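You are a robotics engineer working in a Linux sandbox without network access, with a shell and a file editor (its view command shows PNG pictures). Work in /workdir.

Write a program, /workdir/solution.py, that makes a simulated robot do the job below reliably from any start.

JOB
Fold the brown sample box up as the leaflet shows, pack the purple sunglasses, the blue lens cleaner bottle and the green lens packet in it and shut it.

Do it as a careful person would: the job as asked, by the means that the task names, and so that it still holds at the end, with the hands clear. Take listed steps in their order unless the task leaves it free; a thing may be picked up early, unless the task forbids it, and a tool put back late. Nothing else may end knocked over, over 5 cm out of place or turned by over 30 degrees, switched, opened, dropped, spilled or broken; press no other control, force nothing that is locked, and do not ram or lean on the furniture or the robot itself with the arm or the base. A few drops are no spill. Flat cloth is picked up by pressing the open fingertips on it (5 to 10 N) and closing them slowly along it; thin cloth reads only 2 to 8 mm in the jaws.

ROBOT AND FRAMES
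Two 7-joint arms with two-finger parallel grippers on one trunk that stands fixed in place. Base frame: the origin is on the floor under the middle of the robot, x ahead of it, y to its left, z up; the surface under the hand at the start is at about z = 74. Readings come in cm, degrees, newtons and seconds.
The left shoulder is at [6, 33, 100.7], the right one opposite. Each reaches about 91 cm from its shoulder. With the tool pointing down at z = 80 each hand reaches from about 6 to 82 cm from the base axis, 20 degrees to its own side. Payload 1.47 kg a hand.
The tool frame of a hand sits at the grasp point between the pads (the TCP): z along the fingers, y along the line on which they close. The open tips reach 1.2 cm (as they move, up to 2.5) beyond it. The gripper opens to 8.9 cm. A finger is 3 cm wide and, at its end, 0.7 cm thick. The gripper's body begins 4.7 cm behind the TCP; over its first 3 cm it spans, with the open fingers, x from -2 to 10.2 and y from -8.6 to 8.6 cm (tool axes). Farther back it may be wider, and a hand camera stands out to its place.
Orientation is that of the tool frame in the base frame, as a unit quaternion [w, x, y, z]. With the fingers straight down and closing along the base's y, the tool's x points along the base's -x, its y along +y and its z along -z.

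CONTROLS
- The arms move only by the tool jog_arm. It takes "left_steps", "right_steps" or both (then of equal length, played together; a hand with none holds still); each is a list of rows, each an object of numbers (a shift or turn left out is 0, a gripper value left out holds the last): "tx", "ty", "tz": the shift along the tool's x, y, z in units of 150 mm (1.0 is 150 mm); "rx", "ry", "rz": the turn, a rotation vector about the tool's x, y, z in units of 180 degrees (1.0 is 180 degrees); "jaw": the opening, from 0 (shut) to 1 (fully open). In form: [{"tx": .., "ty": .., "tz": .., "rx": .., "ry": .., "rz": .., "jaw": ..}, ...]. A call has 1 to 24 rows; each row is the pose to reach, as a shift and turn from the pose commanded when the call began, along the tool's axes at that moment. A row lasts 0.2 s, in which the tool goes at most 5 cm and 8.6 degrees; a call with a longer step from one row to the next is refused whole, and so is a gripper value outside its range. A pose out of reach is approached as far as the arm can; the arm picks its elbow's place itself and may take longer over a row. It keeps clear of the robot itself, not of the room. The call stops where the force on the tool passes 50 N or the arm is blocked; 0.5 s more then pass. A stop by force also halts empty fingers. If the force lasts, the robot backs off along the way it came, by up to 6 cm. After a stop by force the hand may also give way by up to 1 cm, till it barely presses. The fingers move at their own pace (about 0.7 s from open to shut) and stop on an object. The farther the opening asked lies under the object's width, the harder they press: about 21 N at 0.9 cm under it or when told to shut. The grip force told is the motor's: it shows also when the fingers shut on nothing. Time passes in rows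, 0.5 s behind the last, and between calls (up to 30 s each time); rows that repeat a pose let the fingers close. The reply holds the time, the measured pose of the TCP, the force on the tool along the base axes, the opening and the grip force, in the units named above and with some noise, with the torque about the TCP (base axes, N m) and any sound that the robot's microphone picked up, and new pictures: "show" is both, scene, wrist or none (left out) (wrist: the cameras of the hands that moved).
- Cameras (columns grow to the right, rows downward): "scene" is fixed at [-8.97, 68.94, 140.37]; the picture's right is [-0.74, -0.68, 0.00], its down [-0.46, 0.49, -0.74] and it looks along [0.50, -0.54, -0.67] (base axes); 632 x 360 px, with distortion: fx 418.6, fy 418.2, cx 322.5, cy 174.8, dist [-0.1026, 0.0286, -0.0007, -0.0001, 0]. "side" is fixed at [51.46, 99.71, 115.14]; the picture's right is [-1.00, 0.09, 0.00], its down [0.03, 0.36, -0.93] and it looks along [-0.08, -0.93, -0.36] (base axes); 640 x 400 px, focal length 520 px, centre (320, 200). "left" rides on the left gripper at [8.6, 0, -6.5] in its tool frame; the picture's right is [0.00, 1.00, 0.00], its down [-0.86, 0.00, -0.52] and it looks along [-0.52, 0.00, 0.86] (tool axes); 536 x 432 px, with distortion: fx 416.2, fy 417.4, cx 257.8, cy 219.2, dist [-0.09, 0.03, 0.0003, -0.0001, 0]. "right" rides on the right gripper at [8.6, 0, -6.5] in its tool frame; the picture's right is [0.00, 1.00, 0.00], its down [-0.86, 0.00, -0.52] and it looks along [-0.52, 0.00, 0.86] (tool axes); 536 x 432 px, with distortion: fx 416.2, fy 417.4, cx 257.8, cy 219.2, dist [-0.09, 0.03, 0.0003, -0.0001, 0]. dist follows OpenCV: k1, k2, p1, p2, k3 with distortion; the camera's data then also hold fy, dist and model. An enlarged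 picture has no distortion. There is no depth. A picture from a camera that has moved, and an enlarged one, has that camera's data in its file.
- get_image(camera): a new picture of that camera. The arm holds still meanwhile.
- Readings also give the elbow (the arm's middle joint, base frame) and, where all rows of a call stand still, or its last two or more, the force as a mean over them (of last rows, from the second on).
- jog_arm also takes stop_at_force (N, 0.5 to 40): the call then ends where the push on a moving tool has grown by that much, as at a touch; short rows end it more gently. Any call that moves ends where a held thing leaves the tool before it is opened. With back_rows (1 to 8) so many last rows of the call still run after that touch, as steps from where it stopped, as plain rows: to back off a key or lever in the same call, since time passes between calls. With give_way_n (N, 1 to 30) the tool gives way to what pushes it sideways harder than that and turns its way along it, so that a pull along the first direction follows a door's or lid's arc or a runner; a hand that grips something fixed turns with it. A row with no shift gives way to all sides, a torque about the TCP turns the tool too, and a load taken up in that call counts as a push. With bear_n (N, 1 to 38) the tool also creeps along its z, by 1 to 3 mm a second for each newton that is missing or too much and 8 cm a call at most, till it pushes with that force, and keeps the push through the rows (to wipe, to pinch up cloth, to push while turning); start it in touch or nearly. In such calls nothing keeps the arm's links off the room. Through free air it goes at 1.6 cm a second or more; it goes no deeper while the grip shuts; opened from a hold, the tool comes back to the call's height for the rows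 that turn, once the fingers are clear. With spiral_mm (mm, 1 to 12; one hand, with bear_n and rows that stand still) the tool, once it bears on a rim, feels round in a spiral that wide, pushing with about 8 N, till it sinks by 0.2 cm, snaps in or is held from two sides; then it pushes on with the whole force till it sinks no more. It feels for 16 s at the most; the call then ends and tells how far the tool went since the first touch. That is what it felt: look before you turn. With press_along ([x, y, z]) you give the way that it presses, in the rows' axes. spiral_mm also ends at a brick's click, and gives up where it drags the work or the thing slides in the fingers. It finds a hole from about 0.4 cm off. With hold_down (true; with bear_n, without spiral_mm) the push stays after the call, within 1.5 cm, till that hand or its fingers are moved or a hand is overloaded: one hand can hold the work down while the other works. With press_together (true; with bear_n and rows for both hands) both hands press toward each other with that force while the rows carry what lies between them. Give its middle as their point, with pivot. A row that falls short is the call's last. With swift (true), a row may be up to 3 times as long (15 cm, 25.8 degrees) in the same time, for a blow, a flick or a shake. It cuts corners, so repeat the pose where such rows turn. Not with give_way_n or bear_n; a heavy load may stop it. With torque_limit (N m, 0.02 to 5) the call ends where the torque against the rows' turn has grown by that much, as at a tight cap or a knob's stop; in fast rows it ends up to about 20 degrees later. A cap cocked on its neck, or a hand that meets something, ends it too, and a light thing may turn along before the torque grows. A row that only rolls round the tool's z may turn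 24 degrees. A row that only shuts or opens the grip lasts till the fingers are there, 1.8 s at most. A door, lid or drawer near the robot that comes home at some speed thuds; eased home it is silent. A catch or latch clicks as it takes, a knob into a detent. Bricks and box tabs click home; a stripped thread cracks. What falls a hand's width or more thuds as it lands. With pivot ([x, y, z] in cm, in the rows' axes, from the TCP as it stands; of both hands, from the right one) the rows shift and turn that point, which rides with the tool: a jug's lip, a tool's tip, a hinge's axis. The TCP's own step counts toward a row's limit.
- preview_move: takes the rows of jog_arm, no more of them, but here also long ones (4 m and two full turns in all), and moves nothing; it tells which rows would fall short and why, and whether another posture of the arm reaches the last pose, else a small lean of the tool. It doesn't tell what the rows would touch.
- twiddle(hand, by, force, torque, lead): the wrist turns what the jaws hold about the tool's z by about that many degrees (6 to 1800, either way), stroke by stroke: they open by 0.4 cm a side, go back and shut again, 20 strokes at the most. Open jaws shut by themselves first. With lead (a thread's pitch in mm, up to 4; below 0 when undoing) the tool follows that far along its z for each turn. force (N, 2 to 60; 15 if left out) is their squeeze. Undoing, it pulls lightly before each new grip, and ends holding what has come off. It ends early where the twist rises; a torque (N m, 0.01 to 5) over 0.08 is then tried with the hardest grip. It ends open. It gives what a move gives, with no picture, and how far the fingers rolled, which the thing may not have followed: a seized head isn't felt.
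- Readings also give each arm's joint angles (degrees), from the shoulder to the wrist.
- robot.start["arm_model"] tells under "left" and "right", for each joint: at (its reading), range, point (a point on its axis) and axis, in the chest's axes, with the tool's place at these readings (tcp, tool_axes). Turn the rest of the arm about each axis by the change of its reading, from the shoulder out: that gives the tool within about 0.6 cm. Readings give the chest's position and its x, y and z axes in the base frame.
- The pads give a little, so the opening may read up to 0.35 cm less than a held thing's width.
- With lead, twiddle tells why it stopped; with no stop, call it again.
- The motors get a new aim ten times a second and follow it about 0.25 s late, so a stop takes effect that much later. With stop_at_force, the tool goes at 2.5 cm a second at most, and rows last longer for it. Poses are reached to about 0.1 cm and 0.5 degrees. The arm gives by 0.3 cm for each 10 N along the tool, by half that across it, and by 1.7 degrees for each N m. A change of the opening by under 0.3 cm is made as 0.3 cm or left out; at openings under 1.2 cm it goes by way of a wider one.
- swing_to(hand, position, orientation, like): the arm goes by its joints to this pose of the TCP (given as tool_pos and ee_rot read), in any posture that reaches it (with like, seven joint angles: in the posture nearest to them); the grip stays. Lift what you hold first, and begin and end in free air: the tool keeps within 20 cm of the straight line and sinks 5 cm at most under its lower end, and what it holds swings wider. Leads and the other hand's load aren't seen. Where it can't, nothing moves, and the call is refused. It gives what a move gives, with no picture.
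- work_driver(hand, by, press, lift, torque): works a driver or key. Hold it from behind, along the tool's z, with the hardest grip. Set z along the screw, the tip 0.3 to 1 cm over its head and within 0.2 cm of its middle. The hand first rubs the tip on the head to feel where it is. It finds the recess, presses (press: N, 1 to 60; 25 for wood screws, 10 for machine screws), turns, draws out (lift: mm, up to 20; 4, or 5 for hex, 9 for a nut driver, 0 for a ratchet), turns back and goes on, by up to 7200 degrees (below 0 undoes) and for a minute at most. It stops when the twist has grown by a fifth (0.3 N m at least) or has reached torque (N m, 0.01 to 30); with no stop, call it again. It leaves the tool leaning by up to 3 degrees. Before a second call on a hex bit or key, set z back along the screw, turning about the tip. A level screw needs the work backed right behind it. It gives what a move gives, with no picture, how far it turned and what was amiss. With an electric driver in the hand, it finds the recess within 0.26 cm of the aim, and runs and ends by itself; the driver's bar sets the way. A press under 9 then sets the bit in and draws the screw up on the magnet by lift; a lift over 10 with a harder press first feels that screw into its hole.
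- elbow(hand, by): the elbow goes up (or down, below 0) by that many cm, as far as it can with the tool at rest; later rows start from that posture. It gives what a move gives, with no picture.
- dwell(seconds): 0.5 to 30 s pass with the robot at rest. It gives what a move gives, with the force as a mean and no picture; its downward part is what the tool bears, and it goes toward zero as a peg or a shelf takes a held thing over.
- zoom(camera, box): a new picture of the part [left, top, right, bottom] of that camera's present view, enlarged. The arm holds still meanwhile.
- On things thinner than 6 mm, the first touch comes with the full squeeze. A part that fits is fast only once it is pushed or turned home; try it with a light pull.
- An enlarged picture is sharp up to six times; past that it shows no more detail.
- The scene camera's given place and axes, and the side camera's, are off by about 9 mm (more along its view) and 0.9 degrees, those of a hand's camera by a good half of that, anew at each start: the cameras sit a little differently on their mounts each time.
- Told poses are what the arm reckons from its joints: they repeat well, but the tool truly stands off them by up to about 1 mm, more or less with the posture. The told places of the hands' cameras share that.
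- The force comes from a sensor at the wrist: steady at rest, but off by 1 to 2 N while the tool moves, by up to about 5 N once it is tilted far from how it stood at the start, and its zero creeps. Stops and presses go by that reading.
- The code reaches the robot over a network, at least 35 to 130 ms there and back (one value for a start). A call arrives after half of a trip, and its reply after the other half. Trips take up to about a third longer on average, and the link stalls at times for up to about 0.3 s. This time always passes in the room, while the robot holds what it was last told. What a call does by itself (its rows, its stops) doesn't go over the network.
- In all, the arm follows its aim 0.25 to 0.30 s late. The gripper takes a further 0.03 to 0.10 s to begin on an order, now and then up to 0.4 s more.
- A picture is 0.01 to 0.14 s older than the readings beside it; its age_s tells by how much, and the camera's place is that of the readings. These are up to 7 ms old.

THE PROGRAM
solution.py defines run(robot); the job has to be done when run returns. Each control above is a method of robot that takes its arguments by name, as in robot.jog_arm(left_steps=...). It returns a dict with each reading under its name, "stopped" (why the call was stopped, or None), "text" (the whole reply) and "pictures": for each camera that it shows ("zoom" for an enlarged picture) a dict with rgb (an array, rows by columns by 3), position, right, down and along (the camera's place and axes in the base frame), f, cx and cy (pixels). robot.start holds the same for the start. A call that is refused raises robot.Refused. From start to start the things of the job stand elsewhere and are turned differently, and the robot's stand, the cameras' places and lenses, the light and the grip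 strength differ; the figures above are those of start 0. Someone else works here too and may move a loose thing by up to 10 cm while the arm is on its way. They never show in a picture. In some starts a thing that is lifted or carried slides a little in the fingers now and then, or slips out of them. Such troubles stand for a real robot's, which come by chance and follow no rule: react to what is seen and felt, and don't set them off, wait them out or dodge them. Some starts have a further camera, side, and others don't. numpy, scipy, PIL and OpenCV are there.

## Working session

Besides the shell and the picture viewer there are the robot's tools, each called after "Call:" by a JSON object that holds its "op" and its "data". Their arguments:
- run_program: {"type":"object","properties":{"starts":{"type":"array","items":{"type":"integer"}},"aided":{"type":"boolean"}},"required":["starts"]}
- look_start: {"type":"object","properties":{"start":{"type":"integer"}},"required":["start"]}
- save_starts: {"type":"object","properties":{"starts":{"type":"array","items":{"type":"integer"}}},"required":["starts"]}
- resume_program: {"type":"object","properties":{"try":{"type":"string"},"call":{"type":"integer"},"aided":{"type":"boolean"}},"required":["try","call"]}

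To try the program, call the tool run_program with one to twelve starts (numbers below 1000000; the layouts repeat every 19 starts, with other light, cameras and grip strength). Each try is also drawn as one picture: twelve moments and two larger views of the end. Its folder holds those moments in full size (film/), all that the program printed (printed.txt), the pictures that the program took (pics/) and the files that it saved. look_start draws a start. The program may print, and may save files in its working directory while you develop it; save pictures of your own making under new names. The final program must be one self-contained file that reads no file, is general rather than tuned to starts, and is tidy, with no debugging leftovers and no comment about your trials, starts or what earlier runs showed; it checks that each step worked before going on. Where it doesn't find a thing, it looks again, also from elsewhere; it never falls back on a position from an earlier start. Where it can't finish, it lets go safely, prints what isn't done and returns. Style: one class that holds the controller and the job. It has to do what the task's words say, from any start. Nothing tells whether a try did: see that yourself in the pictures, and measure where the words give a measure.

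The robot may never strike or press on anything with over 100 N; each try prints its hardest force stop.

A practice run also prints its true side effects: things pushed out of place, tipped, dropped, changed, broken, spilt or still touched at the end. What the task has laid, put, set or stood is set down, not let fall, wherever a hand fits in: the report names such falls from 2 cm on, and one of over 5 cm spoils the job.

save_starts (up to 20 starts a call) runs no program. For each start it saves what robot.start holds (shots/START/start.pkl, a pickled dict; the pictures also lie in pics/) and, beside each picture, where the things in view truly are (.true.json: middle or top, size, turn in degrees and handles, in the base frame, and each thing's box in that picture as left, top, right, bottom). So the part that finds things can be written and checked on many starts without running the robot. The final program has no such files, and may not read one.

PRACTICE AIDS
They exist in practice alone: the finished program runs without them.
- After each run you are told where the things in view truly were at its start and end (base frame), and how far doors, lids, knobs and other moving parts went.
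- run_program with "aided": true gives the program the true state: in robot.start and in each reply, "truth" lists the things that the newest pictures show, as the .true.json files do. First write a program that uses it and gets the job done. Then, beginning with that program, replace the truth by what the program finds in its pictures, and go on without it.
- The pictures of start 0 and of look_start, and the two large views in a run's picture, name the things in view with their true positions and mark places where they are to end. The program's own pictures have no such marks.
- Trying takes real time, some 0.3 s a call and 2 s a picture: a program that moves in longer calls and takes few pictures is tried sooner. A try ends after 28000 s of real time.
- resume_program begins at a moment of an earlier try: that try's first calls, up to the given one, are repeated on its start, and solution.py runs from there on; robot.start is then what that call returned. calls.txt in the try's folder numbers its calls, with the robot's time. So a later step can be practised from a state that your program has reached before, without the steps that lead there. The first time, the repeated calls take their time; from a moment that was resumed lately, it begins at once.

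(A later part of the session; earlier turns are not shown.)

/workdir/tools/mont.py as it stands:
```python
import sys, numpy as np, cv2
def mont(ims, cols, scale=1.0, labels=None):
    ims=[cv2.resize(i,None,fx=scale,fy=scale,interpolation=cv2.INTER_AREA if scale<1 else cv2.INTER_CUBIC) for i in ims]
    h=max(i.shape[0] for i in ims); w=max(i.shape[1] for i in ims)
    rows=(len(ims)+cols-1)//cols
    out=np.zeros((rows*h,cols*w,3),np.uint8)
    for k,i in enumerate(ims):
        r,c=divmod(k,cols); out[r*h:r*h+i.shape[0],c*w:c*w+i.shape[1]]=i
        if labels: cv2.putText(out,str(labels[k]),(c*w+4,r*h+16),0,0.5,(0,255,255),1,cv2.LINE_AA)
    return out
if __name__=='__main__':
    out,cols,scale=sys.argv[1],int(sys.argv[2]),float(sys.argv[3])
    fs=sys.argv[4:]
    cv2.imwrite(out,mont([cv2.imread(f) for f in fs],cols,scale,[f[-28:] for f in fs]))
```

```bash
cd /workdir && cat src/e_place.py src/f_tray.py
```

```text
    # ---------------------------------------------------------------- laying the blank out

    def find_blank(self, views):
        """Find the flat blank, wherever it lies and however it is turned."""
        card = cv2.erode(self.top_view(views, 'card').astype(np.uint8), np.ones((15, 15), np.uint8))
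        count, _, stats, middles = cv2.connectedComponentsWithStats(card)
        if count < 2:
            return False
        column, row = middles[1 + stats[1:, cv2.CC_STAT_AREA].argmax()]
        middle = GRID[int(row), int(column)]
        trials = []
        for yaw in range(-270, 90, 30):
            x, y, _ = middle - turn(Z, yaw) @ (5 * Y)
            trials.append(self.align(views, {**self.box, 'x': x, 'y': y, 'yaw': yaw}, dict(x=2, y=2, yaw=10)))
        self.box = max(trials, key=lambda trial: trial[1])[0]
        self.box['yaw'] = wrap(self.box['yaw'] + 90) - 90
        return self.fit(views, dict(x=2, y=2, yaw=5), (20, 12, 6, 3), calibrate=True) > 0.8

    def survey(self):
        """Look over the whole table from both sides and find the blank. Returns the views."""
        for x, inward in ((45, 0), (50, 10), (40, 15)):
            self.swing('left', (vec(x, 52 - inward, self.box['z'] + 42), down(Y), FULL_OPEN))
            self.swing('right', (vec(45, inward - 25, self.box['z'] + 42), down(-Y), FULL_OPEN))
            views = [self.look(hand) for hand in HANDS]
            if self.find_blank(views):
                return views
        raise RuntimeError('the flat box was not found')

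    def obstacles(self, views):
        """Find the table's front edge. Returns the cells of the table that are taken by other things."""
        bare = self.top_view(views, 'table')
        own = draw(bare.shape, [(panel[:, 1::-1] - GRID[0, 0, 1::-1]) / CELL for panel in corners(self.box).values()])
        own = cv2.dilate(own, np.ones((5, 5), np.uint8)) > 0
        others = self.top_view(views, 'lit') & ~bare & ~own
        votes = (bare.astype(float) - (~bare & ~own))[:, np.abs(GRID[0, :, 1] - 20) < 30].sum(1)
        self.table_edge = float(GRID[np.cumsum(votes)[:int(45 / CELL)].argmin(), 0, 0] + CELL / 2)
        others &= GRID[..., 0] > self.table_edge + 1.5
        return cv2.morphologyEx(others.astype(np.uint8), cv2.MORPH_OPEN, np.ones((3, 3), np.uint8)) > 0

    def work_place(self, taken):
        """Where the blank is folded: beside the tray, its front over the table's edge, its lid to the back."""
        beside = taken & (GRID[..., 0] < self.table_edge + 43) & (GRID[..., 1] < self.box['y'] - 3)
        return vec(max(self.table_edge + 15.6, 36.5), GRID[beside][:, 1].max(initial=-3) + 18, -90)

    def drag_path(self, taken, goal):
        """Poses (x, y, yaw) that take the blank to the goal by the shortest way that is clear."""
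        room = cv2.distanceTransform((~taken & (GRID[..., 0] > self.table_edge - 7)).astype(np.uint8), cv2.DIST_L2, 5) * CELL
        outline = np.concatenate([points[::2] for points, _ in EDGES.values()]) @ (1, 1j, 0)
        start = vec(self.box['x'], self.box['y'], self.box['yaw'])

        def cost(path):
            points = path[:, :1] + 1j * path[:, 1:2] + outline * np.exp(1j * np.radians(path[:, 2:]))
            cells = (np.stack([points.imag, points.real], -1) - GRID[0, 0, 1::-1]) / CELL
            gaps = sample(room, np.clip(cells, 0, vec(*room.shape[::-1]) - 1)).min(1)
            steps = np.linalg.norm(np.diff(path * (1, 1, 0.2), axis=0), axis=1)
            return float(steps @ (1 + 5 * np.maximum(2.2 - gaps[1:], 0) ** 2) + 300 * max(min(gaps[0], 1.2) - gaps.min(), 0))

        vias = [(start + goal) / 2] + [start + (goal - start) * (along, along, turned) + (dx, dy, 0)
                                       for along in (0, 0.5, 1) for turned in (0, 0.5, 1)
                                       for dx in (-4, 0, 4) for dy in (0, 3, 6, 10, 14)]
        return min((np.vstack([np.linspace(start, via, 13), np.linspace(via, goal, 13)[1:]]) for via in vias), key=cost)

    def drag(self, path):
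        """Slide the blank along the path under two pressing fingers. Returns without moving it if it has gone."""
        path = path[(np.abs(path[:, 2] - path[0, 2]) <= 56) & (np.abs(np.diff(path, axis=0, prepend=0)).max(1) > 1e-6)]
        middle = (path[0, 2] + path[-1, 2]) / 2

        def finger(hand, place, height):
            outward = -SIDE_OF[hand] * Y
            rotation = down(outward, outward, 18)
            point = vec(*place[:2], self.box['z'] + CARD + height) + 11.5 * turn(Z, place[2] - middle) @ outward
            return point - rotation @ tip(rotation, -Z), rotation, 0

        self.move({hand: [finger(hand, path[0], 14), finger(hand, path[0], 2.5)] for hand in HANDS})
        if self.covered([self.look(hand) for hand in HANDS]) > 0.93:
            zero = {hand: self.force(hand) for hand in HANDS}
            felt = {hand: self.touch(hand, finger(hand, path[0], -1.5)) - 1.5 for hand in HANDS}
            self.move({hand: [finger(hand, path[0], felt[hand] - 0.5)] * 3 for hand in HANDS})
            depth = {hand: np.clip(6.5 / max(self.felt(hand, zero[hand])[2], 1), 0.3, 1.1) for hand in HANDS}
            lag = path[-1] - path[len(path) // 2]
            length = np.linalg.norm(lag * (1, 1, 0.2))
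            lag *= min(0.25 + 0.6 * length, 1.3) / length
            self.move({hand: [finger(hand, place, felt[hand] - depth[hand]) for place in [path[0], *path[::2], path[-1] + lag]]
                       for hand in HANDS}, step=1.5)
            self.note('dragged')
        self.lift(*HANDS, by=14)

    def lay_out(self):
        """Bring the blank to the work place, and learn there how the cameras sit on the hands."""
        for _ in range(7):
            views = self.survey()
            taken = self.obstacles(views)
            self.work = goal = self.work_place(taken)
            miss = vec(self.box['x'], self.box['y'], self.box['yaw']) - goal
            self.note('miss', miss, goal)
            if -0.8 < miss[0] < 1.5 and -1 < miss[1] < 2.5 and abs(miss[2]) < 4:
                for point, camera in ((vec(12, 12, 27), vec(0.26, 0.97, 0)), (vec(13, 3, 24), X)):
                    self.move({hand: [self.pose(point * (sx, 1, 1), down(camera * (sx, 1, 1)), opening=FULL_OPEN)]
                               for hand, sx in SIDE_OF.items()})
                    views += [self.look(hand) for hand in HANDS]
                if self.fit(views, dict(x=1, y=1, yaw=2), (20, 10, 5, 3), calibrate=True) > 0.8:
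                    ahead = self.obstacles(views[:2]) & (GRID[..., 0] > goal[0] + 20) & (np.abs(GRID[..., 1] - goal[1]) < 10)
                    self.room_ahead = GRID[ahead][:, 0].min(initial=100)
                    return
            else:
                self.drag(self.drag_path(taken, goal))
        raise RuntimeError('the flat box could not be laid out for folding')

    # ---------------------------------------------------------------- folding the tray of the box

    def pin(self, hand, point, toward, lean):
        """Press the floor down at a point, with no push to the side. Returns whether the way was free."""
        rotation = down(toward, toward, lean)
        above, near, on = (self.pose(point + Z * (CARD + height), rotation, tip(rotation, -Z)) for height in (12, 1, 0))
        self.travel(hand, above)
        if self.go(hand, near):
            return False
        self.settle(hand)
        zero = self.force(hand)
        inward = unit((self.arms[hand]['point'][0] - on[0]) * (1, 1, 0))
        self.go(hand, on, (on[0] - 0.8 * Z + 0.3 * inward, None, None), step=0.4)
        self.bear(hand, 28, (self.force(hand) - zero) * (1, 1, 0) / 20)
        return True

    def hold_floor(self, hand, point, toward=None, lean=22):
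        """Pin the floor down with one hand while the other, from above, checks that the box has stayed."""
        for _ in range(3):
            before = dict(self.box)
            if (self.pin(hand, point, SIDE_OF[hand] * X if toward is None else toward, lean)
                    and self.fit([self.look(OTHER[hand])], dict(x=0.3, y=0.3, yaw=0.6), (8, 4)) > 0.7):
                return
            self.box = before
            self.lift(hand, by=14)
            self.inspect()
        raise RuntimeError('the box could not be held down')

    def fold_side(self, hand):
        """Raise a side wall by its edge and bend it well past upright, so that it stays standing."""
        outward, name = SIDE_OF[hand] * X, f'{hand} side'

        def nose(distance, height, lean=0):
            rotation = down(Y, outward, lean)
            return self.pose(distance * outward + height * Z, rotation, tip(rotation, -outward))

        self.go(hand, nose(14.6, 12), nose(14.6, 1))
        zero = self.force(hand)
        level = self.touch(hand, nose(14.6, -1), 2) - 1
        self.go(hand, nose(14.6, level + 0.4))
        self.settle(hand)
        if self.box[name] < 6:
            self.go(hand, nose(14.2, level - 0.1), nose(13.0, level - 0.1), step=0.4)
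            radius = 3.88 - np.clip((10 - self.felt(hand, zero) @ outward) / 14, -0.2, 0.4)
            self.note('push', level, radius, self.felt(hand, zero))
            self.go(hand, *[nose(9.12 + radius * cos(angle), level + 4.2 * sin(angle)) for angle in (0, 2, 5, 10, 15, 22, 30, 35)])
            caught = self.felt(hand, zero) @ outward > 4
            self.note('prised', name, self.felt(hand, zero))
            self.go(hand, nose(12.8, level + 1), nose(15, level + 1), nose(14.3, level + 0.1))
            if not caught:
                return self.go(hand, nose(15, 14))

        def rising(angle):
            distance = 9.12 + 4.53 * cos(angle) + 0.15 * sin(angle) - np.interp(angle, [10, 45, 90], [0.45, 0.3, 0.1])
            return nose(distance, level + max(0.1, 4.53 * sin(angle) - 0.15 * cos(angle) - 0.5), angle / 9)

        def bending(angle):
            return nose(9.12 + 3.7 * cos(angle) + 0.15 * sin(angle), 0.15 + 3.7 * sin(angle) - 0.15 * cos(angle), 15)

        self.go(hand, *map(rising, (8, 14, 22, 30, 40, 50, 60, 70, 80, 90)), *map(bending, np.linspace(95, 162, 9)))
        self.note('bent', name, f'{hand} front ear', f'{hand} back ear', self.felt(hand, zero))
        self.wait(6)
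        self.go(hand, *map(bending, np.linspace(162, 60, 8)), nose(12.5, 3.5, 15), nose(12.5, 14, 15))
        self.box.update({name: 88.0, f'{hand} front ear': -18.0, f'{hand} back ear': -18.0})

    def fold_ear(self, hand, end):
        """Sweep an ear round its upright crease and squeeze it toward its side wall, which the other finger backs."""
        sx, sy, name = SIDE_OF[hand], 1 if end == 'back' else -1, f'{hand} {end} ear'
        clearance = 0.8 + 4.6 * max(cos(self.box[f'{hand} side']), 0)

        def behind(angle, gap=0, rise=0):
            rotation = turn(-X, 11 * (sy < 0)) @ down(Y, sx * X, np.interp(angle, [45, 85], [9, 0]))
            radius, height = np.interp(angle, [40, 130], [4.3, 3.2]), np.interp(angle, [70, 120], [1.1, 2])
            along, across = vec(sin(angle), cos(angle)), vec(-cos(angle), sin(angle))
            thickness = (np.array([(0, -1.5), (0.6, -1.5), (1.28, -0.75), (1.28, 0.75)]) @ -across).max()
            inward, onward = radius * along + (CARD / 2 + thickness + gap) * across
            onward += 0.7 * (sy < 0) * np.interp(angle, [40, 80, 95, 130], [0, 1, 1, 0.3])
            opening = max(inward + 0.25 + np.interp(angle, [100, 125], [clearance, 0]), 1.4)
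            return self.pose(vec(sx * (9.12 - inward), sy * (7.1 + onward), height + rise), rotation,
                             vec(0, -sx * opening / 2, reach(opening)), opening)

        first, last = min(self.box[name], 65) - 5, 158 if end == 'back' else 142
        self.go(hand, behind(first, 1.5, 7), behind(first, 1.5), *map(behind, np.linspace(first, 85, 9)), behind(85))
        self.note('ear85', name, f'{hand} side')
        self.go(hand, *map(behind, np.linspace(95, last, 7)))
        self.note('ear', name, f'{hand} side')
        self.wait(6)
        self.go(hand, *map(behind, np.linspace(last, 70, 8)), behind(70, 0.5), behind(70, 0.5, 7))
        self.box[name] = 0.6 * last

    def fold_sides(self):
        for hand in HANDS:
            for _ in range(4):
                self.hold_floor(OTHER[hand], -3.9 * SIDE_OF[hand] * X, lean=15)
                self.fold_side(hand)
                self.lift(OTHER[hand], by=14)
                self.inspect(f'{hand} side')
                if self.box[f'{hand} side'] > 65:
                    break
            else:
                raise RuntimeError(f'the {hand} side wall does not stand')

    def fold_ears(self):
        for hand in HANDS:
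            ends = ['front', 'back']
            for _ in range(3):
                self.hold_floor(OTHER[hand], -3 * SIDE_OF[hand] * X)
                for end in ends:
                    self.fold_ear(hand, end)
                self.lift(*HANDS, by=10)
                self.inspect(*[f'{hand} {end} ear' for end in ends])
                ends = [end for end in ends if self.box[f'{hand} {end} ear'] < (85 if end == 'back' else 76)]
                if not ends:
                    break
            else:
                raise RuntimeError(f'an ear of the {hand} side wall is not folded in')

    def pinch(self, hand, point, rotation):
        """Take hold of a standing wall from above."""
        self.travel(hand, self.pose(point + 10 * Z, rotation, opening=4.5))
        self.go(hand, self.pose(point, rotation, opening=4.5))
        self.go(hand, self.pose(point, rotation))

    def slide(self, hand, point, rotation, place):
        """Slide the box by its pinched wall to a place (x, y, yaw)."""
        poses = []
        for between in np.linspace([self.box[key] for key in ('x', 'y', 'yaw')], place, 5)[1:].tolist():
            self.box.update(zip(('x', 'y', 'yaw'), between))
            poses.append(self.pose(point + 0.1 * Z, rotation))
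        self.go(hand, *poses, step=1.5)

    def let_go(self, hand, opening=4.5):
        self.go(hand, (None, None, opening))
        self.lift(hand, by=10)

    def lift_front(self):
        """Raise the front panels by their edge, which lies just beyond the table's, with one finger's pad."""
        def pad(angle, gap=0, rise=0):
            rotation = down(-X, -Y, 8 if gap else np.interp(angle, [0, 20], [8, 16]))
            press, depth = np.interp(angle, [0, 10, 30, 60], [0.65, 0.8, 0.6, 0.3]) - gap, np.interp(angle, [15, 45], [0.75, 1.5])
            edge = vec(0.8, press - 7.4 - 9.7 * cos(angle) - 0.15 * sin(angle), 0.15 + 9.7 * sin(angle) + rise)
            return self.pose(edge, rotation, vec(0, -FULL_OPEN / 2, reach(FULL_OPEN) - depth), FULL_OPEN)

        first = self.box['front']
        self.swing('right', pad(first, 1.2, 12))
        self.go('right', pad(first, 1.2, 1.5))
        rise = self.touch('right', pad(first, 1.2), 2)
        self.go('right', pad(first, 1.2, rise), pad(first, 0, rise), step=0.3)
        self.note('set', rise, 'front', 'rim', 'inner')
        self.go('right', *[pad(first + angle, 0, rise) for angle in (0.5, 1, 1.8, 2.8, 4, 6, 9, 13, 18)])
        self.note('rising', 'front', 'rim', 'inner')
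        self.go('right', *map(pad, np.linspace(first + 22, first + 36, 4)))
        self.note('rising', 'front', 'rim', 'inner')
        self.go('right', *map(pad, np.linspace(first + 43, 80, 6)))
        self.note('risen', 'front', 'rim', 'inner')
        self.wait(3)
        self.go('right', *map(pad, (70, 60, 50)), pad(42, 2), pad(42, 2, 8))
        self.box['front'] = 40.0

    def astride(self, y, z, opening=0):
        """The right hand over the front wall, with the pad that is nearer to the lid at this place."""
        return self.pose(vec(5, y - opening / 2, z), down(-X), opening=opening)

    def roll_front(self):
        """Stand the front wall up and roll its inner half over the ears, till its tabs meet the floor."""
        def rising(angle, gap=0, rise=0):
            press = np.interp(angle, [10, 45, 75, 90], [0.4, 0.3, 0.17, 0.15]) - gap
            height = 9.7 * sin(angle) - 0.15 * cos(angle) - np.interp(angle, [60, 90], [2.2, 1.7]) + rise
            return self.astride(press - 8.68 - 9.7 * cos(angle) - 0.15 * sin(angle), height, np.interp(angle, [45, 75], [0, 4.2]))

        def tipping(angle):
            radius, thickness = 3.3 + angle / 120, 0.15 + max(0.68 * cos(angle) - 0.9 * sin(angle), 0)
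            return self.astride(radius * sin(angle) - thickness * cos(angle) - 8,
                                radius * cos(angle) + thickness * sin(angle) + 4.68, 4.2)

        def lowering(angle):
            radius = np.interp(angle, [0, 55], [2.75, 3.9])
            y = radius * cos(angle) + 0.15 * sin(angle) - 6.75
            return self.astride(y, 4.65 - radius * sin(angle) + 0.15 * cos(angle), min(7.55 + y + max(0.6 - angle / 100, 0), 4.2))

        names = ('front', 'rim', 'inner', 'right side', 'left front ear', 'right front ear')
        first = self.box['front'] - 4
        self.travel('right', rising(first, 2, 10))
        self.go('right', rising(first, 2), *map(rising, np.linspace(first, 75, 6)), *map(rising, (80, 85, 90)))
        self.note('risen', *names)
        self.go('right', *map(tipping, (8, 15, 22, 30, 40, 50, 60, 70, 80)))
        self.note('tipped', *names)
        self.go('right', *map(lowering, (0, 10, 20, 30, 40, 50, 58, 64, 64)))
        self.note('low', *names)

    def close_front(self):
        """Pinch the two walls together while rising, which eases the tabs over the floor."""
        for _ in range(3):
            self.go('right', *[self.astride(gap - 7.7, z, gap)[:2] + (gap - 0.5,)
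                               for gap, z in ((2.5, 1.2), (2.3, 1.35), (2.0, 1.5), (1.7, 1.65))], step=0.15)
            self.go('right', *[self.astride(-6.6, z, 1.1)[:2] + (0,) for z in (1.8, 2.3, 2.3, 1.9)], step=0.15)
            self.note('shut', 'front', 'rim', 'inner', self.opening('right'))
            if self.opening('right') < 1.25:
                return
            self.go('right', *[self.astride(-5.1, z, 2.5) for z in (1.9, 1.9, 1.1)])

    def press_rim(self):
        """Press the pinched front wall's rim and ease the pinch, so that the tabs click into their slots."""
        rotation, clicks = down(Y, -X, 50), self.clicks
        above = self.pose(vec(-15, -3, 10), rotation)
        rim = [self.pose(vec(x, -6.9, z), rotation, tip(rotation, -Z))
               for x, z in ((-11, 7), (-7, 5.8), (-7, 4.7), (-7, 4.4), (-7, 4.1))]
        self.go('left', above, *rim[:2])
        self.settle('left')
        self.go('left', *rim[2:], step=0.2)
        for opening in (1.3, 1.6, 0, 1.3):
            self.go('right', *[(None, None, opening)] * 3)
            self.note('ease', self.clicks, 'front', 'rim', 'inner')
            if self.clicks >= clicks + 2:
                break
        self.go('left', *rim[1::-1], above)

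    def fold_front(self):
        place, wall = vec(self.table_edge + 15.6, self.work[1], -90), vec(9.12, 0, 2)
        grip = vec(-3.5, 4.5, 0), unit(vec(-1, 1, 0)), 30
        for _ in range(4):
            if abs(self.box['x'] - place[0]) > 0.4 or abs(self.box['y'] - place[1]) > 3 or abs(self.box['yaw'] + 90) > 2.5:
                self.pinch('right', wall, down(Y))
                self.slide('right', wall, down(Y), place)
                self.let_go('right')
                self.inspect()
            self.hold_floor('left', *grip)
            self.lift_front()
            self.lift('left', by=14)
            self.inspect('front')
            if self.box['front'] > 22:
                break
        else:
            raise RuntimeError('the front wall could not be raised')
        self.hold_floor('left', *grip)
        self.roll_front()
        clicks = self.clicks
        for again in range(3):
            if again:
                self.pin('left', *grip)
                self.go('right', *[self.astride(-5.1, z, 2.5) for z in (1.9, 1.9, 1.1)])
            self.close_front()
            self.lift('left')
            self.press_rim()
            if self.clicks >= clicks + 2:
                break
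        self.let_go('right', 3.6)
        self.box.update({'front': 89.5, 'rim': 88, 'inner': 91, 'left side': 89.5, 'right side': 89.5,
                         'left front ear': 90, 'right front ear': 90})
        self.locked |= {'rim', 'inner', 'left side', 'right side', 'left front ear', 'right front ear'}
        self.inspect('front')
        if self.box['front'] < 80:
            raise RuntimeError('the front wall did not lock in its slots')
        self.box['front'] = 89.5
        self.locked.add('front')
```

```bash
cd /workdir && cat src/g_lid.py src/i_shut.py src/dbg.py src/t3.py src/t4.py; cat tmp/g2.py tools/goods.py tools/off.py tools/pics.py tools/b.sh
```

```text
    # ---------------------------------------------------------------- folding the lid

    def packing_place(self):
        """Where both hands reach all of the lid and nothing is in its way."""
        return vec(max(min(39, self.room_ahead - 30.5), self.table_edge + 9.3), self.work[1] - 3, -90)

    def raise_back(self):
        """Tip the box by its front wall to get a finger under the lid, and sweep the back wall up with it."""
        wall, upright, level = vec(0, -7.08, 1.6), down(-X), tool(vec(sin(65), 0, -cos(65)), Z)

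        def tipped(angle, rise=0.1):
            edge = vec(0, -7.55, 0)
            return self.pose(edge + turn(X, angle) @ (wall - edge) + rise * Z, turn(X, angle) @ upright)

        def under(angle):
            point, _, inner = on_lid(angle, 0, 9.3)
            return self.pose(point - inner * (CARD / 2 + girth(level, inner)) + vec(-9.5, 0, -1.3), level)

        self.pinch('right', wall, upright)
        self.slide('right', wall, upright, self.packing_place())
        self.swing('left', self.pose(vec(-19, 20, 9), level))
        self.go('right', *map(tipped, (2, 6, 11, 16)))
        self.note('tipped', 'back', 'lid', self.opening('right'))
        self.go('left', *[self.pose(vec(x, 20, 2.6), level) for x in (-16, -9.5)])
        self.go('right', *map(tipped, (11, 6, 2)), tipped(0, -0.15))
        self.note('down', 'back', 'lid', 'left wing')
        self.go('left', *map(under, np.linspace(25, 93, 9)))
        self.note('swept', 'back', 'lid', 'left wing')
        self.wait(6)
        self.go('left', *map(under, np.linspace(93, 38, 6)), self.pose(vec(-18, 20, 9), level), self.pose(vec(-19, 12, 20), level))
        self.let_go('right')
        self.box.update(back=40.0, lid=3.0)

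    def fold_back(self):
        for _ in range(3):
            self.raise_back()
            self.inspect('back')
            if self.box['back'] > 28:
                return
        raise RuntimeError('the back wall could not be raised')

    def bend_wing(self, hand):
        """Stand the lid up by a wing, pinch the wing and turn it in past square."""
        outward, rest = SIDE_OF[hand] * X, min(self.box['back'], 38)

        def around(angle=0, back=88, tilt=88, depth=2.5, opening=0, behind=0):
            _, along, inner = on_lid(tilt)
            wing, face = outward * cos(angle) + inner * sin(angle), inner * cos(angle) - outward * sin(angle)
            point = on_lid(back, 0, 12)[0] + 8.7 * outward + 2.9 * wing - depth * along
            return self.pose(point + face * (max(opening - CARD, 0) / 2 - behind),
                             tool(-along * cos(20) - wing * sin(20), -wing), opening=opening)

        self.swing(hand, around(0, rest, 65, -4, 8))
        self.go(hand, around(0, rest, 65, 3.6, 8),
                *[around(0, back, np.interp(back, [38, 80], [65, 88]), np.interp(back, [45, 88], [4.2, 2.5]), 8)
                  for back in np.linspace(rest + 8, 88, 6)],
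                *[around(opening=opening) for opening in (6.5, 5, 3.5, 2, 0, 0)])
        self.note('pinched', 'back', 'lid', f'{hand} wing', self.opening(hand))
        self.go(hand, *map(around, (3, 8, 15, 30, 45, 60, 75, 90, 105, 118, 100, 80, 60)))
        self.go(hand, *[around(60, depth=depth, opening=4, behind=1.85) for depth in (2.5, 2.5, -7)])
        self.note('bent', 'back', 'lid', f'{hand} wing')
        self.box[f'{hand} wing'] = 60.0

    def crease_wing(self, hand):
        """Squeeze a bent wing flat against the lid, so that it stays turned in past square."""
        outward, rest = SIDE_OF[hand] * X, min(self.box['back'], 38) - 8

        def astride(angle=180, opening=None, back=88, distance=10.3, away=0):
            half = (180 - angle) / 2
            _, along, inner = on_lid(np.interp(back, [rest, 80], [rest + 28, 88]))
            across, ridge = outward * sin(half) + inner * cos(half), outward * cos(half) - inner * sin(half)
            opening = 5.2 * sin(half) + CARD * cos(half) if opening is None else opening
            point, upward, _ = on_lid(back, 0, distance)
            point += 6.1 * outward + away * (outward + upward / 3) - inner * CARD / 2 + across * opening / 2
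            return self.pose(point, tool(-along * cos(25) - ridge * sin(25), -ridge), vec(1.5, 0, reach(opening)), opening)

        position, rotation, opening = astride(180, 8, rest, 8.8, 7)
        self.swing(hand, (position + 7 * Z, rotation, opening))
        self.go(hand, (position, rotation, opening),
                *[astride(180, 8, back, np.interp(back, [40, 88], [8.8, 10.3])) for back in np.linspace(rest, 88, 8)])
        self.go(hand, *[astride(*values) for values in ((130, 8), (80, 7.5), (50, 7), (42, 6), (42, 5.2))],
                *map(astride, (*range(50, 171, 10), 178, 178)))
        self.note('creased', 'back', 'lid', f'{hand} wing', self.opening(hand))
        self.wait(5)
        self.go(hand, *[astride(180, opening) for opening in (2, 3.5, 5, 6.5)],
                *[astride(180, 6.5, back) for back in (75, 60, 45, rest)], astride(180, 6.5, rest, away=7))
        self.lift(hand, by=8)
        self.box[f'{hand} wing'] = 100.0

    def bend_flap(self):
        """Stand the lid up by its flap, pinch the flap and bend it about half way, as it is to be tucked in."""
        rest = min(self.box['back'], 38) - 8

        def around(back=88, tilt=88, depth=2.7, opening=0, behind=0):
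            _, along, inner = on_lid(tilt)
            point = on_lid(back, 0, 13.77)[0] + (min(depth, 0) - 3) * X + (3.36 - depth) * along
            return self.pose(point + inner * (max(opening - CARD, 0) / 2 - behind), tool(X * sin(30) - along * cos(30), -along),
                             vec(1.5, 0, reach(opening)), opening)

        self.swing('left', around(rest + 8, rest + 32, -4, 8))
        self.go('left', around(rest, rest + 28, -1, 8, 1.5), around(rest, rest + 28, 3.6, 8),
                *[around(back, np.interp(back, [rest, 80], [rest + 28, 88]), np.interp(back, [40, 88], [4, 2.7]), 8)
                  for back in np.linspace(rest + 8, 88, 7)],
                *[around(opening=opening) for opening in (6.5, 5, 3.5, 2, 0, 0)])
        self.note('pinched', 'back', 'lid', 'flap', self.opening('left'))
        self.go('left', *[around(88 - 53 * part, 88 + 50 * part) for part in (0.03, 0.08, 0.15, 0.3, 0.45, 0.6, 0.7, 0.8, 0.9, 1)])
        self.note('bent', 'back', 'lid', 'flap')
        self.go('left', around(40, 90))
        self.go('left', *[around(40, 90, depth, 4, 1.85) for depth in (2.7, 2.7, -7)])
        self.box['flap'] = 50.0

    def fold_lid(self):
        for hand in ('right', 'left'):
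            name = f'{hand} wing'
            for _ in range(4):
                self.hold_floor(OTHER[hand], vec(-2.5 * SIDE_OF[hand], -1, 0), lean=28)
                if self.box[name] < 35:
                    self.bend_wing(hand)
                self.crease_wing(hand)
                self.lift(OTHER[hand], by=14)
                self.inspect(name)
                if self.box[name] > 85:
                    break
            else:
                raise RuntimeError(f'the {name} of the lid is not folded in')
        for _ in range(3):
            self.hold_floor('right', vec(2.5, -1, 0))
            self.bend_flap()
            self.lift('right', by=14)
            self.inspect('flap')
            if self.box['flap'] > 30:
                return
        raise RuntimeError("the lid's flap is not folded in")

    # ---------------------------------------------------------------- shutting

    def behind_lid(self, back, lid, distance, x, slope, lean, opening, gap=0):
        """The left hand with its nearer finger against the outside of the lid and the other behind the back wall."""
        upward = vec(0, cos(slope), sin(slope))
        rotation = tool(X * sin(lean) - upward * cos(lean), upward)
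        near = np.sign(rotation[:, 1] @ np.cross(X, upward))
        point, along, inner = on_lid(back, lid, distance)
        finger = FINGER * (1, near, 1) @ rotation.T
        finger = finger[finger[:, 0] + x > -8.85]
        heights = finger @ inner
        contact = np.average(finger @ along, weights=np.exp(4 * heights))
        return self.pose(point + x * X - inner * (heights.max() + CARD / 2 + gap) - along * contact, rotation,
                         vec(0, near * opening / 2, reach(opening)), opening)

    def tuck_lid(self):
        """Swing the lid down with the left hand while the right holds the box and then guides the flap in."""
        def rim(y, z):
            return self.pose(vec(1, y, z), down(-Y, -Y, 33), vec(-0.3, 0, reach(4)), 4)

        def guide(y, z):
            return self.pose(vec(1, y, z), down(-Y), vec(-1.5, 0, reach(4)), 4)

        def clamp(lid, slope, opening=7.6, gap=0):
            return self.behind_lid(90.5, lid, 6.5, 1, slope, 48, opening, gap)

        names = 'back', 'lid', 'flap', 'left wing', 'right wing'
        rest = min(self.box['back'], 38) - 12
        self.swing('right', rim(-9.5, 13))
        self.go('right', rim(-7.55, 6.3), rim(-7.55, 5.3))
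        self.go('right', *[rim(-7.55, 4.73)] * 2, step=0.3)
        self.bear('right', 15)
        position, rotation, _ = self.behind_lid(rest, 0, 7, -5.5, 90, 62, 0)
        aside = self.frame()[1] @ -X
        self.swing('left', (position + 10 * aside + 5 * Z, rotation, 0))
        self.go('left', (position + 7 * aside, None, None), (position, None, None),
                *[self.behind_lid(back, 0, distance, -5.5, 90, 62, 0) for back, distance in np.linspace((rest + 7, 7), (90, 8), 7)])
        self.note('up', *names)
        self.go('left', *[self.behind_lid(91, *values) for values in (
            (10, 8, -5.5, 84, 61, 0), (18, 8, -5.5, 74, 60, 0), (24, 7.8, -5, 64, 57, 0), (30, 7.5, -4, 58, 54, 0),
            (34, 7.2, -2.5, 55, 50, 0), (38, 7, -1, 55, 48, 0), (40, 6.8, 0, 50, 48, 2), (42, 6.6, 0.5, 48, 48, 4),
            (44, 6.5, 1, 47, 48, 6), (46, 6.5, 1, 47, 48, 7.6))], clamp(52, 50), clamp(57, 52), clamp(61, 54))
        self.note('61', *names)
        self.go('right', rim(-7.55, 5.4), rim(-10.5, 5.8))
        self.settle('right')
        self.go('left', clamp(66, 55), clamp(70.5, 57))
        self.note('70', *names)
        self.go('right', guide(-10, 6.8))
        self.go('right', *[guide(*point) for point in ((-9.3, 6.6), (-8.4, 5.85), (-7.6, 5.2), (-6.8, 5.1), (-6.1, 5.1))], step=0.4)
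        self.note('guided', *names)
        self.move({'left': [clamp(lid, slope, 7.4) for lid, slope in ((76, 60), (80, 63), (84, 66))],
                   'right': [guide(y, 5.1) for y in (-6.2, -6.5, -6.7)]}, step=0.2)
        self.note('84', *names)
        self.go('right', guide(-7.5, 5.2), guide(-12, 6), guide(-12, 16))
        self.go('left', *[clamp(lid, slope, 7.4) for lid, slope in ((87, 68), (90, 70), (92, 70), (92, 70))])
        self.note('pressed', *names)
        self.go('left', *[clamp(90, 70, 7.8, gap) for gap in (0.5, 1.5, 12)])
        self.note('released', *names)
        self.travel('left', self.pose(vec(-22, 4, 24), down(-X), opening=FULL_OPEN))
        self.box.update(back=88.0, lid=92.0, flap=87.0)


import pickle, os, sys, time, traceback
np.set_printoptions(precision=2,suppress=True,linewidth=170)
class Dev(BoxJob):
    def __init__(s,robot):
        s.out={'log':[],'pics':[]}; s.T={}; s.keep(robot.start)
        if 'left_width' not in robot.start:
            robot.start={**robot.start,**robot.dwell(seconds=0.5)}
        super().__init__(robot)
    def say(s,*a):
        with open('log.txt','a') as f: print(*a,file=f)
    def keep(s,r):
        s.out['log'].append({k:v for k,v in r.items() if k not in ('pictures','arm_model')})
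        for t in r.get('truth') or []: s.T[t['name'].replace('brown sample box ','')]=dict(t,clock=r.get('clock'))
    def call(s,control,**a):
        r=super().call(control,**a); s.keep(r); s.out['log'][-1]['control']=control
        for k,p in (r.get('pictures') or {}).items(): s.out['pics'].append(dict(p,camera=k,truth=dict(s.T),n=len(s.out['log'])-1,tag=getattr(s,'tag',''),box=dict(s.box)))
        x=s.extra()
        if x and not ('stop_at_force' in a and 'changed by as much' in x) and 'bear_n' not in a and control=='jog_arm' or (control=='swing_to' and r['stopped']): s.say('   !!',len(s.out['log'])-1,x[:160])
        return r
    def extra(s):
        return ' | '.join(l for l in s.state['text'].split('\n') if l and not l.startswith(('clock','left_','right_','chest')) and 'joints allow' not in l and 'stops so far' not in l)
    def err(s):
        b=s.T.get('brown sample box')
        if not b: return ''
        yaw=b['yaw']; l,r=s.T.get('left side'),s.T.get('right side')
        return f"e({s.box['x']-b['centre'][0]:.2f},{s.box['y']-b['centre'][1]:.2f},{wrap(s.box['yaw']-yaw):.1f})"+(f" tilt{b['tilt']}" if b['tilt'] else '')
    def Fb(s,h): return (s.frame()[1].T@s.force(h)).round(0).astype(int)
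    def note(s,*w):
        o=' '.join((f"{short(x)}={s.T[NAMES[x]]['now']:.0f}" if NAMES[x] in s.T else x+'=?') if isinstance(x,str) and x in NAMES else str(np.round(x,2 if np.ndim(x)==0 else 1) if not isinstance(x,str) else x) for x in w)
        s.say(f"{len(s.out['log'])-1} t{s.state['clock']:.0f} {o} L{s.Fb('left')} R{s.Fb('right')} {s.err()}")
    def fit(s,views,spread,*a,**k):
        q=super().fit(views,spread,*a,**k)
        s.say(f"  fit#{len(s.out['pics'])-1} {q:.2f} {s.err()}",' '.join(f"{short(k)}={s.box[k]:.0f}/{s.T[NAMES[k]]['now'] if NAMES[k] in s.T else -99:.0f}" for k in spread if k in NAMES)); return q
    def seen(s,k,f):
        t=s.T.get(TN[k])
        if f is None or not t: return s.say('  seen',k,None if f is None else 'no truth')
        e=(f[0]-t['centre'])@np.array([f[1],np.cross(Z,f[1])]).T; a=np.degrees(np.arctan2(f[1][1],f[1][0]))-t['yaw']-(0 if k=='sunglasses' else 90)
        o,A=s.frame(); b=s.T['brown sample box']; tb=(vec(*t['centre'])-b['centre'])@turn(Z,b['yaw'])
        s.say(f"  seen#{len(s.out['pics'])-1} {k} err({e[0]:.2f},{e[1]:.2f},{wrap(a,180):.0f}) score {s.score[0]:.2f} {s.score[1]:.2f} true in box {tb.round(1)} yaw {wrap(t['yaw']-b['yaw'],180):.0f} tilt {t['tilt']}")
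    def checkpoint(s,name):
        s.out.setdefault('cp',{})[name]=(len(s.out['log'])-1+s.out.get('base',0),pickle.dumps({k:v for k,v in vars(s).items() if k not in('robot','out','state')})); s.say('CHECKPOINT',name,s.out['cp'][name][0])
    def restore(s,run,name):
        import glob
        n,b=pickle.load(open(glob.glob(f'/workdir/runs/{run}/out.pkl')[0],'rb'))['cp'][name]; T=s.T; vars(s).update(pickle.loads(b)); s.T.update(T); s.out['base']=n
TN={'sunglasses':'purple sunglasses','bottle':'blue lens cleaner bottle','packet':'green lens packet'}
NAMES={'front':'front wall','rim':'wall top','inner':'inner wall','back':'back wall','lid':'lid','flap':'lid flap',**{f'{h} wing':f'{h} lid wing' for h in HANDS},**{k:k for k in PANELS if 'side' in k or 'ear' in k}}
def short(k): return ''.join(w[0] for w in k.split()) if ' ' in k else k
def run(robot):
    d=Dev(robot)
    try: main(d)
    except Exception as e: d.say(traceback.format_exc()[-600:]); print(repr(e))
    finally: pickle.dump(d.out,open('out.pkl','wb'))
def main(d):
    for st in ('lay_out','fold_sides','fold_ears','fold_front','fold_back','fold_lid'):
        d.tag=st; getattr(d,st)(); d.checkpoint(st)
    d.tag='shut'; d.tuck_lid(); d.inspect('back','lid'); d.checkpoint('shut')
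def main(d):
    d.restore('044_start2','fold_lid'); d.settle(*HANDS); d.tag='pack'
    try: d.pack_goods(); d.checkpoint("pack")
    except RuntimeError as e: d.say(e)
    d.inspect()
    for x,lean,side in ((1,33,0),(3,33,0),(3,33,10),(3,28,15)):
        for y,z in ((-9.5,13),(-7.55,4.7),(-10.5,5.8)):
            p,R,_=d.pose(vec(x,y,z),turn(Y,side)@down(-Y,-Y,lean),vec(-0.3,0,reach(4)),4)
            p0,R0=d.aim['right']
            v=R0.T@(p-p0)/15; r=Rotation.from_matrix(R0.T@R).as_rotvec()/np.pi
            o=d.robot.preview_move(right_steps=[dict(zip(('tx','ty','tz','rx','ry','rz'),[*v.tolist(),*r.tolist()]))])
            d.say(x,lean,side,y,z,o['text'][:300].replace('\n',' '))
__name__='x'; exec(open('/workdir/tools/goods.py').read())
cp=pickle.loads(pickle.load(open('/workdir/runs/044_start2/out.pkl','rb'))['cp']['fold_lid'][1]); 
for run,ids in (('045',(1,2,4,8,13,18,20,23,25,27,45,47,49,51,54)),('046',(2,4,7,9,11,13,15,19))):
  d=Off(f'/workdir/runs/{run}_start2')
  for k in ('mount','table_tint','table_edge','box'): setattr(d,k,cp[k])
  for i in ids: print(i,check(d,d.view(i)).replace('none 0.00 0.00','-'))
exec(open('/workdir/tools/off.py').read())
TN={'sunglasses':'purple sunglasses','bottle':'blue lens cleaner bottle','packet':'green lens packet'}
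def check(d,v,im=None):
    o=''
    for k,g in GOODS.items():
        d.score=(0,0); f=d.find(v,g); t=v['truth'][TN[k]]
        if f is None: o+=f' | {k[0]} none {d.score[0]:.2f} {d.score[1]:.2f}'; continue
        e=(f[0]-t['centre'])@np.array([f[1],np.cross(Z,f[1])]).T; a=np.degrees(np.arctan2(f[1][1],f[1][0]))-t['yaw']-(0 if k=='sunglasses' else 90)
        o+=f' | {k[0]} {e[0]:5.2f} {e[1]:5.2f} {wrap(a,360 if k=="bottle" else 180):4.0f} s{d.score[0]:.2f} {d.score[1]:.2f}'
        if im is not None:
            for part in footprint(g):
                P=part[[0,1,3,2]]@np.array([f[1],np.cross(Z,f[1]),Z])+f[0]+Z*(0.4+g.heights[1])
                cv2.polylines(im,[np.round(d.project(v,P)*16).astype(np.int32)],True,(0,0,255),1,cv2.LINE_AA,4)
    return o
if __name__=='__main__':
  for r in runs('038*'):
    d=Off(r); V=[d.view(0),d.view(1)]; d.find_blank(V); d.obstacles(V); t=time.time(); print(d.n,check(d,V[1]),round(time.time()-t,1))
"""offline helpers"""
import pickle,glob,sys,time
sys.path.insert(0,'/workdir/tools'); from mont import mont
exec(''.join(open(f).read() for f in sorted(glob.glob('/workdir/src/[a-k]_*.py'))))
np.set_printoptions(precision=2,suppress=True,linewidth=170)
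def runs(g): return sorted(glob.glob('/workdir/runs/'+g),key=lambda s:(s.split('/')[-1][:3],int(s.split('start')[-1])))
class Off(BoxJob):
    def __init__(s,run):
        s.o=pickle.load(open(run+'/out.pkl','rb')); s.n=int(run.split('start')[-1])
        class R: start=pickle.load(open(f'/workdir/shots/{s.n%19}/start.pkl','rb'))
        super().__init__(R)
    def view(s,i):
        p=s.o['pics'][i]; s.call=lambda *a,**k:{'pictures':{p['camera']:p}}; v=s.look(p['camera']); v['truth']=p['truth']; return v
    def overlay(s,v,search=3,k=2):
        im=cv2.resize(np.clip(v['rgb'],0,255).astype(np.uint8)[:,:,::-1],None,fx=k,fy=k,interpolation=cv2.INTER_CUBIC)
        P=lambda q:tuple(int(round((c+0.5)*k-0.5)) for c in q)
        for q in s.outline(v)[2]: cv2.circle(im,P(q),1,(0,0,255),-1)
        m=s.match_edges(v,search)
        if m:
            for q in m['targets']: cv2.circle(im,P(q),1,(255,0,0),-1)
        return im
def save(ims,cols,scale=1,labels=None): cv2.imwrite('/workdir/tmp/v.png',mont(ims,cols,scale,labels))
"""pics.py RUNGLOB cols scale [regex on 'camera:tag'] [slice]"""
import sys,pickle,cv2,glob,re
sys.path.insert(0,'/workdir/tools')
from mont import mont
ims=[];ls=[]
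for run in sorted(glob.glob(f'/workdir/runs/{sys.argv[1]}'),key=lambda s:int(s.split('start')[-1])):
    o=pickle.load(open(run+'/out.pkl','rb'))
    for i,p in enumerate(o['pics']):
        l=f"{run.split('start')[-1]}#{i} {p['camera']}:{p['tag']}"
        if re.search(sys.argv[4] if len(sys.argv)>4 else '.',l): ims.append(p['rgb'][:,:,::-1].copy()); ls.append(l)
if len(sys.argv)>5: s=eval('slice('+sys.argv[5]+')'); ims=ims[s]; ls=ls[s]
cv2.imwrite('/workdir/tmp/v.png',mont(ims,int(sys.argv[2]),float(sys.argv[3]),ls)); print(len(ims))
#!/bin/bash
cd /workdir; cat src/[a-k]_*.py src/dbg.py src/$1.py > solution.py; python3 -m py_compile solution.py
```

```bash
cd /workdir && python3 tools/pics.py '046*' 3 0.75 'right' && cat tmp/g3.py && python3 tmp/g2.py
```

```text
12
__name__='x'; exec(open('/workdir/tools/goods.py').read())
d=Off('/workdir/runs/046_start2'); cp=pickle.loads(pickle.load(open('/workdir/runs/044_start2/out.pkl','rb'))['cp']['fold_lid'][1]); 
for k in ('mount','table_tint','table_edge','box'): setattr(d,k,cp[k])
ims=[]
for i in (7,9):
    v=d.view(i); im=np.clip(v['rgb'],0,255).astype(np.uint8)[:,:,::-1].copy(); print(check(d,v,im)); ims.append(im)
    m=np.zeros_like(im); m[...,2]=v['card']*255; m[...,1]=v['table']*160; m[...,0]=coloured(v,GOODS['bottle'])*255; m[v['lit']==0]=90; ims.append(m)
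save(ims,2,1.3)
1  | s  0.05  0.09    1 s0.12 0.14 | b -0.11 -0.17    0 s0.41 0.18 | p -0.27  0.58    2 s0.49 0.31
2  | s -0.29 -0.30    0 s0.30 0.13 | b -0.19 -0.11    0 s0.31 0.22 | p -0.13 -0.04    3 s0.49 0.33
4  | s none 0.05 0.12 | b - | p -
8  | s none 0.09 0.13 | b - | p -
13  | s none 0.05 0.12 | b - | p -
18  | s - | b -0.05 -0.08    0 s0.39 0.17 | p -0.62  0.33   -4 s0.39 0.24
20  | s none 0.10 0.13 | b -0.10 -0.00    0 s0.38 0.18 | p -
23  | s - | b - | p -0.31  0.04    2 s0.41 0.27
25  | s none 0.08 0.13 | b  0.00 -0.10   -1 s0.34 0.21 | p -
27  | s - | b - | p -0.31  0.05    1 s0.46 0.30
45  | s none 0.09 0.13 | b  0.00  0.00   -1 s0.32 0.21 | p  0.20 -0.20    0 s0.32 0.31
47  | s none 0.03 0.12 | b -0.10  0.00   -1 s0.30 0.18 | p  0.00 -0.20    0 s0.33 0.30
49  | s none 0.11 0.13 | b -0.10  0.00   -1 s0.38 0.19 | p  0.00 -0.10    0 s0.40 0.19
51  | s none 0.08 0.13 | b -0.10 -0.00    0 s0.39 0.19 | p  0.10 -0.10    0 s0.40 0.19
54  | s none 0.11 0.13 | b -0.20 -0.00    0 s0.39 0.18 | p  0.00 -0.10    0 s0.40 0.19
2  | s -0.29 -0.30    0 s0.29 0.12 | b -0.19 -0.11    0 s0.30 0.22 | p -0.13 -0.04    3 s0.49 0.33
4  | s none 0.02 0.12 | b - | p -
7  | s - | b -0.05 -0.08    0 s0.39 0.17 | p -0.53  0.30   -4 s0.39 0.24
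9  | s none -0.00 0.13 | b -0.50 -0.00    0 s0.39 0.17 | p -
11  | s none 0.01 0.14 | b -0.40 -0.00    0 s0.40 0.17 | p -
13  | s none 0.05 0.15 | b -0.50 -0.00    0 s0.40 0.17 | p -
15  | s none 0.02 0.14 | b -0.40 -0.00    0 s0.39 0.16 | p -
19  | s none 0.08 0.14 | b -0.51 -0.03    0 s0.39 0.18 | p -
```

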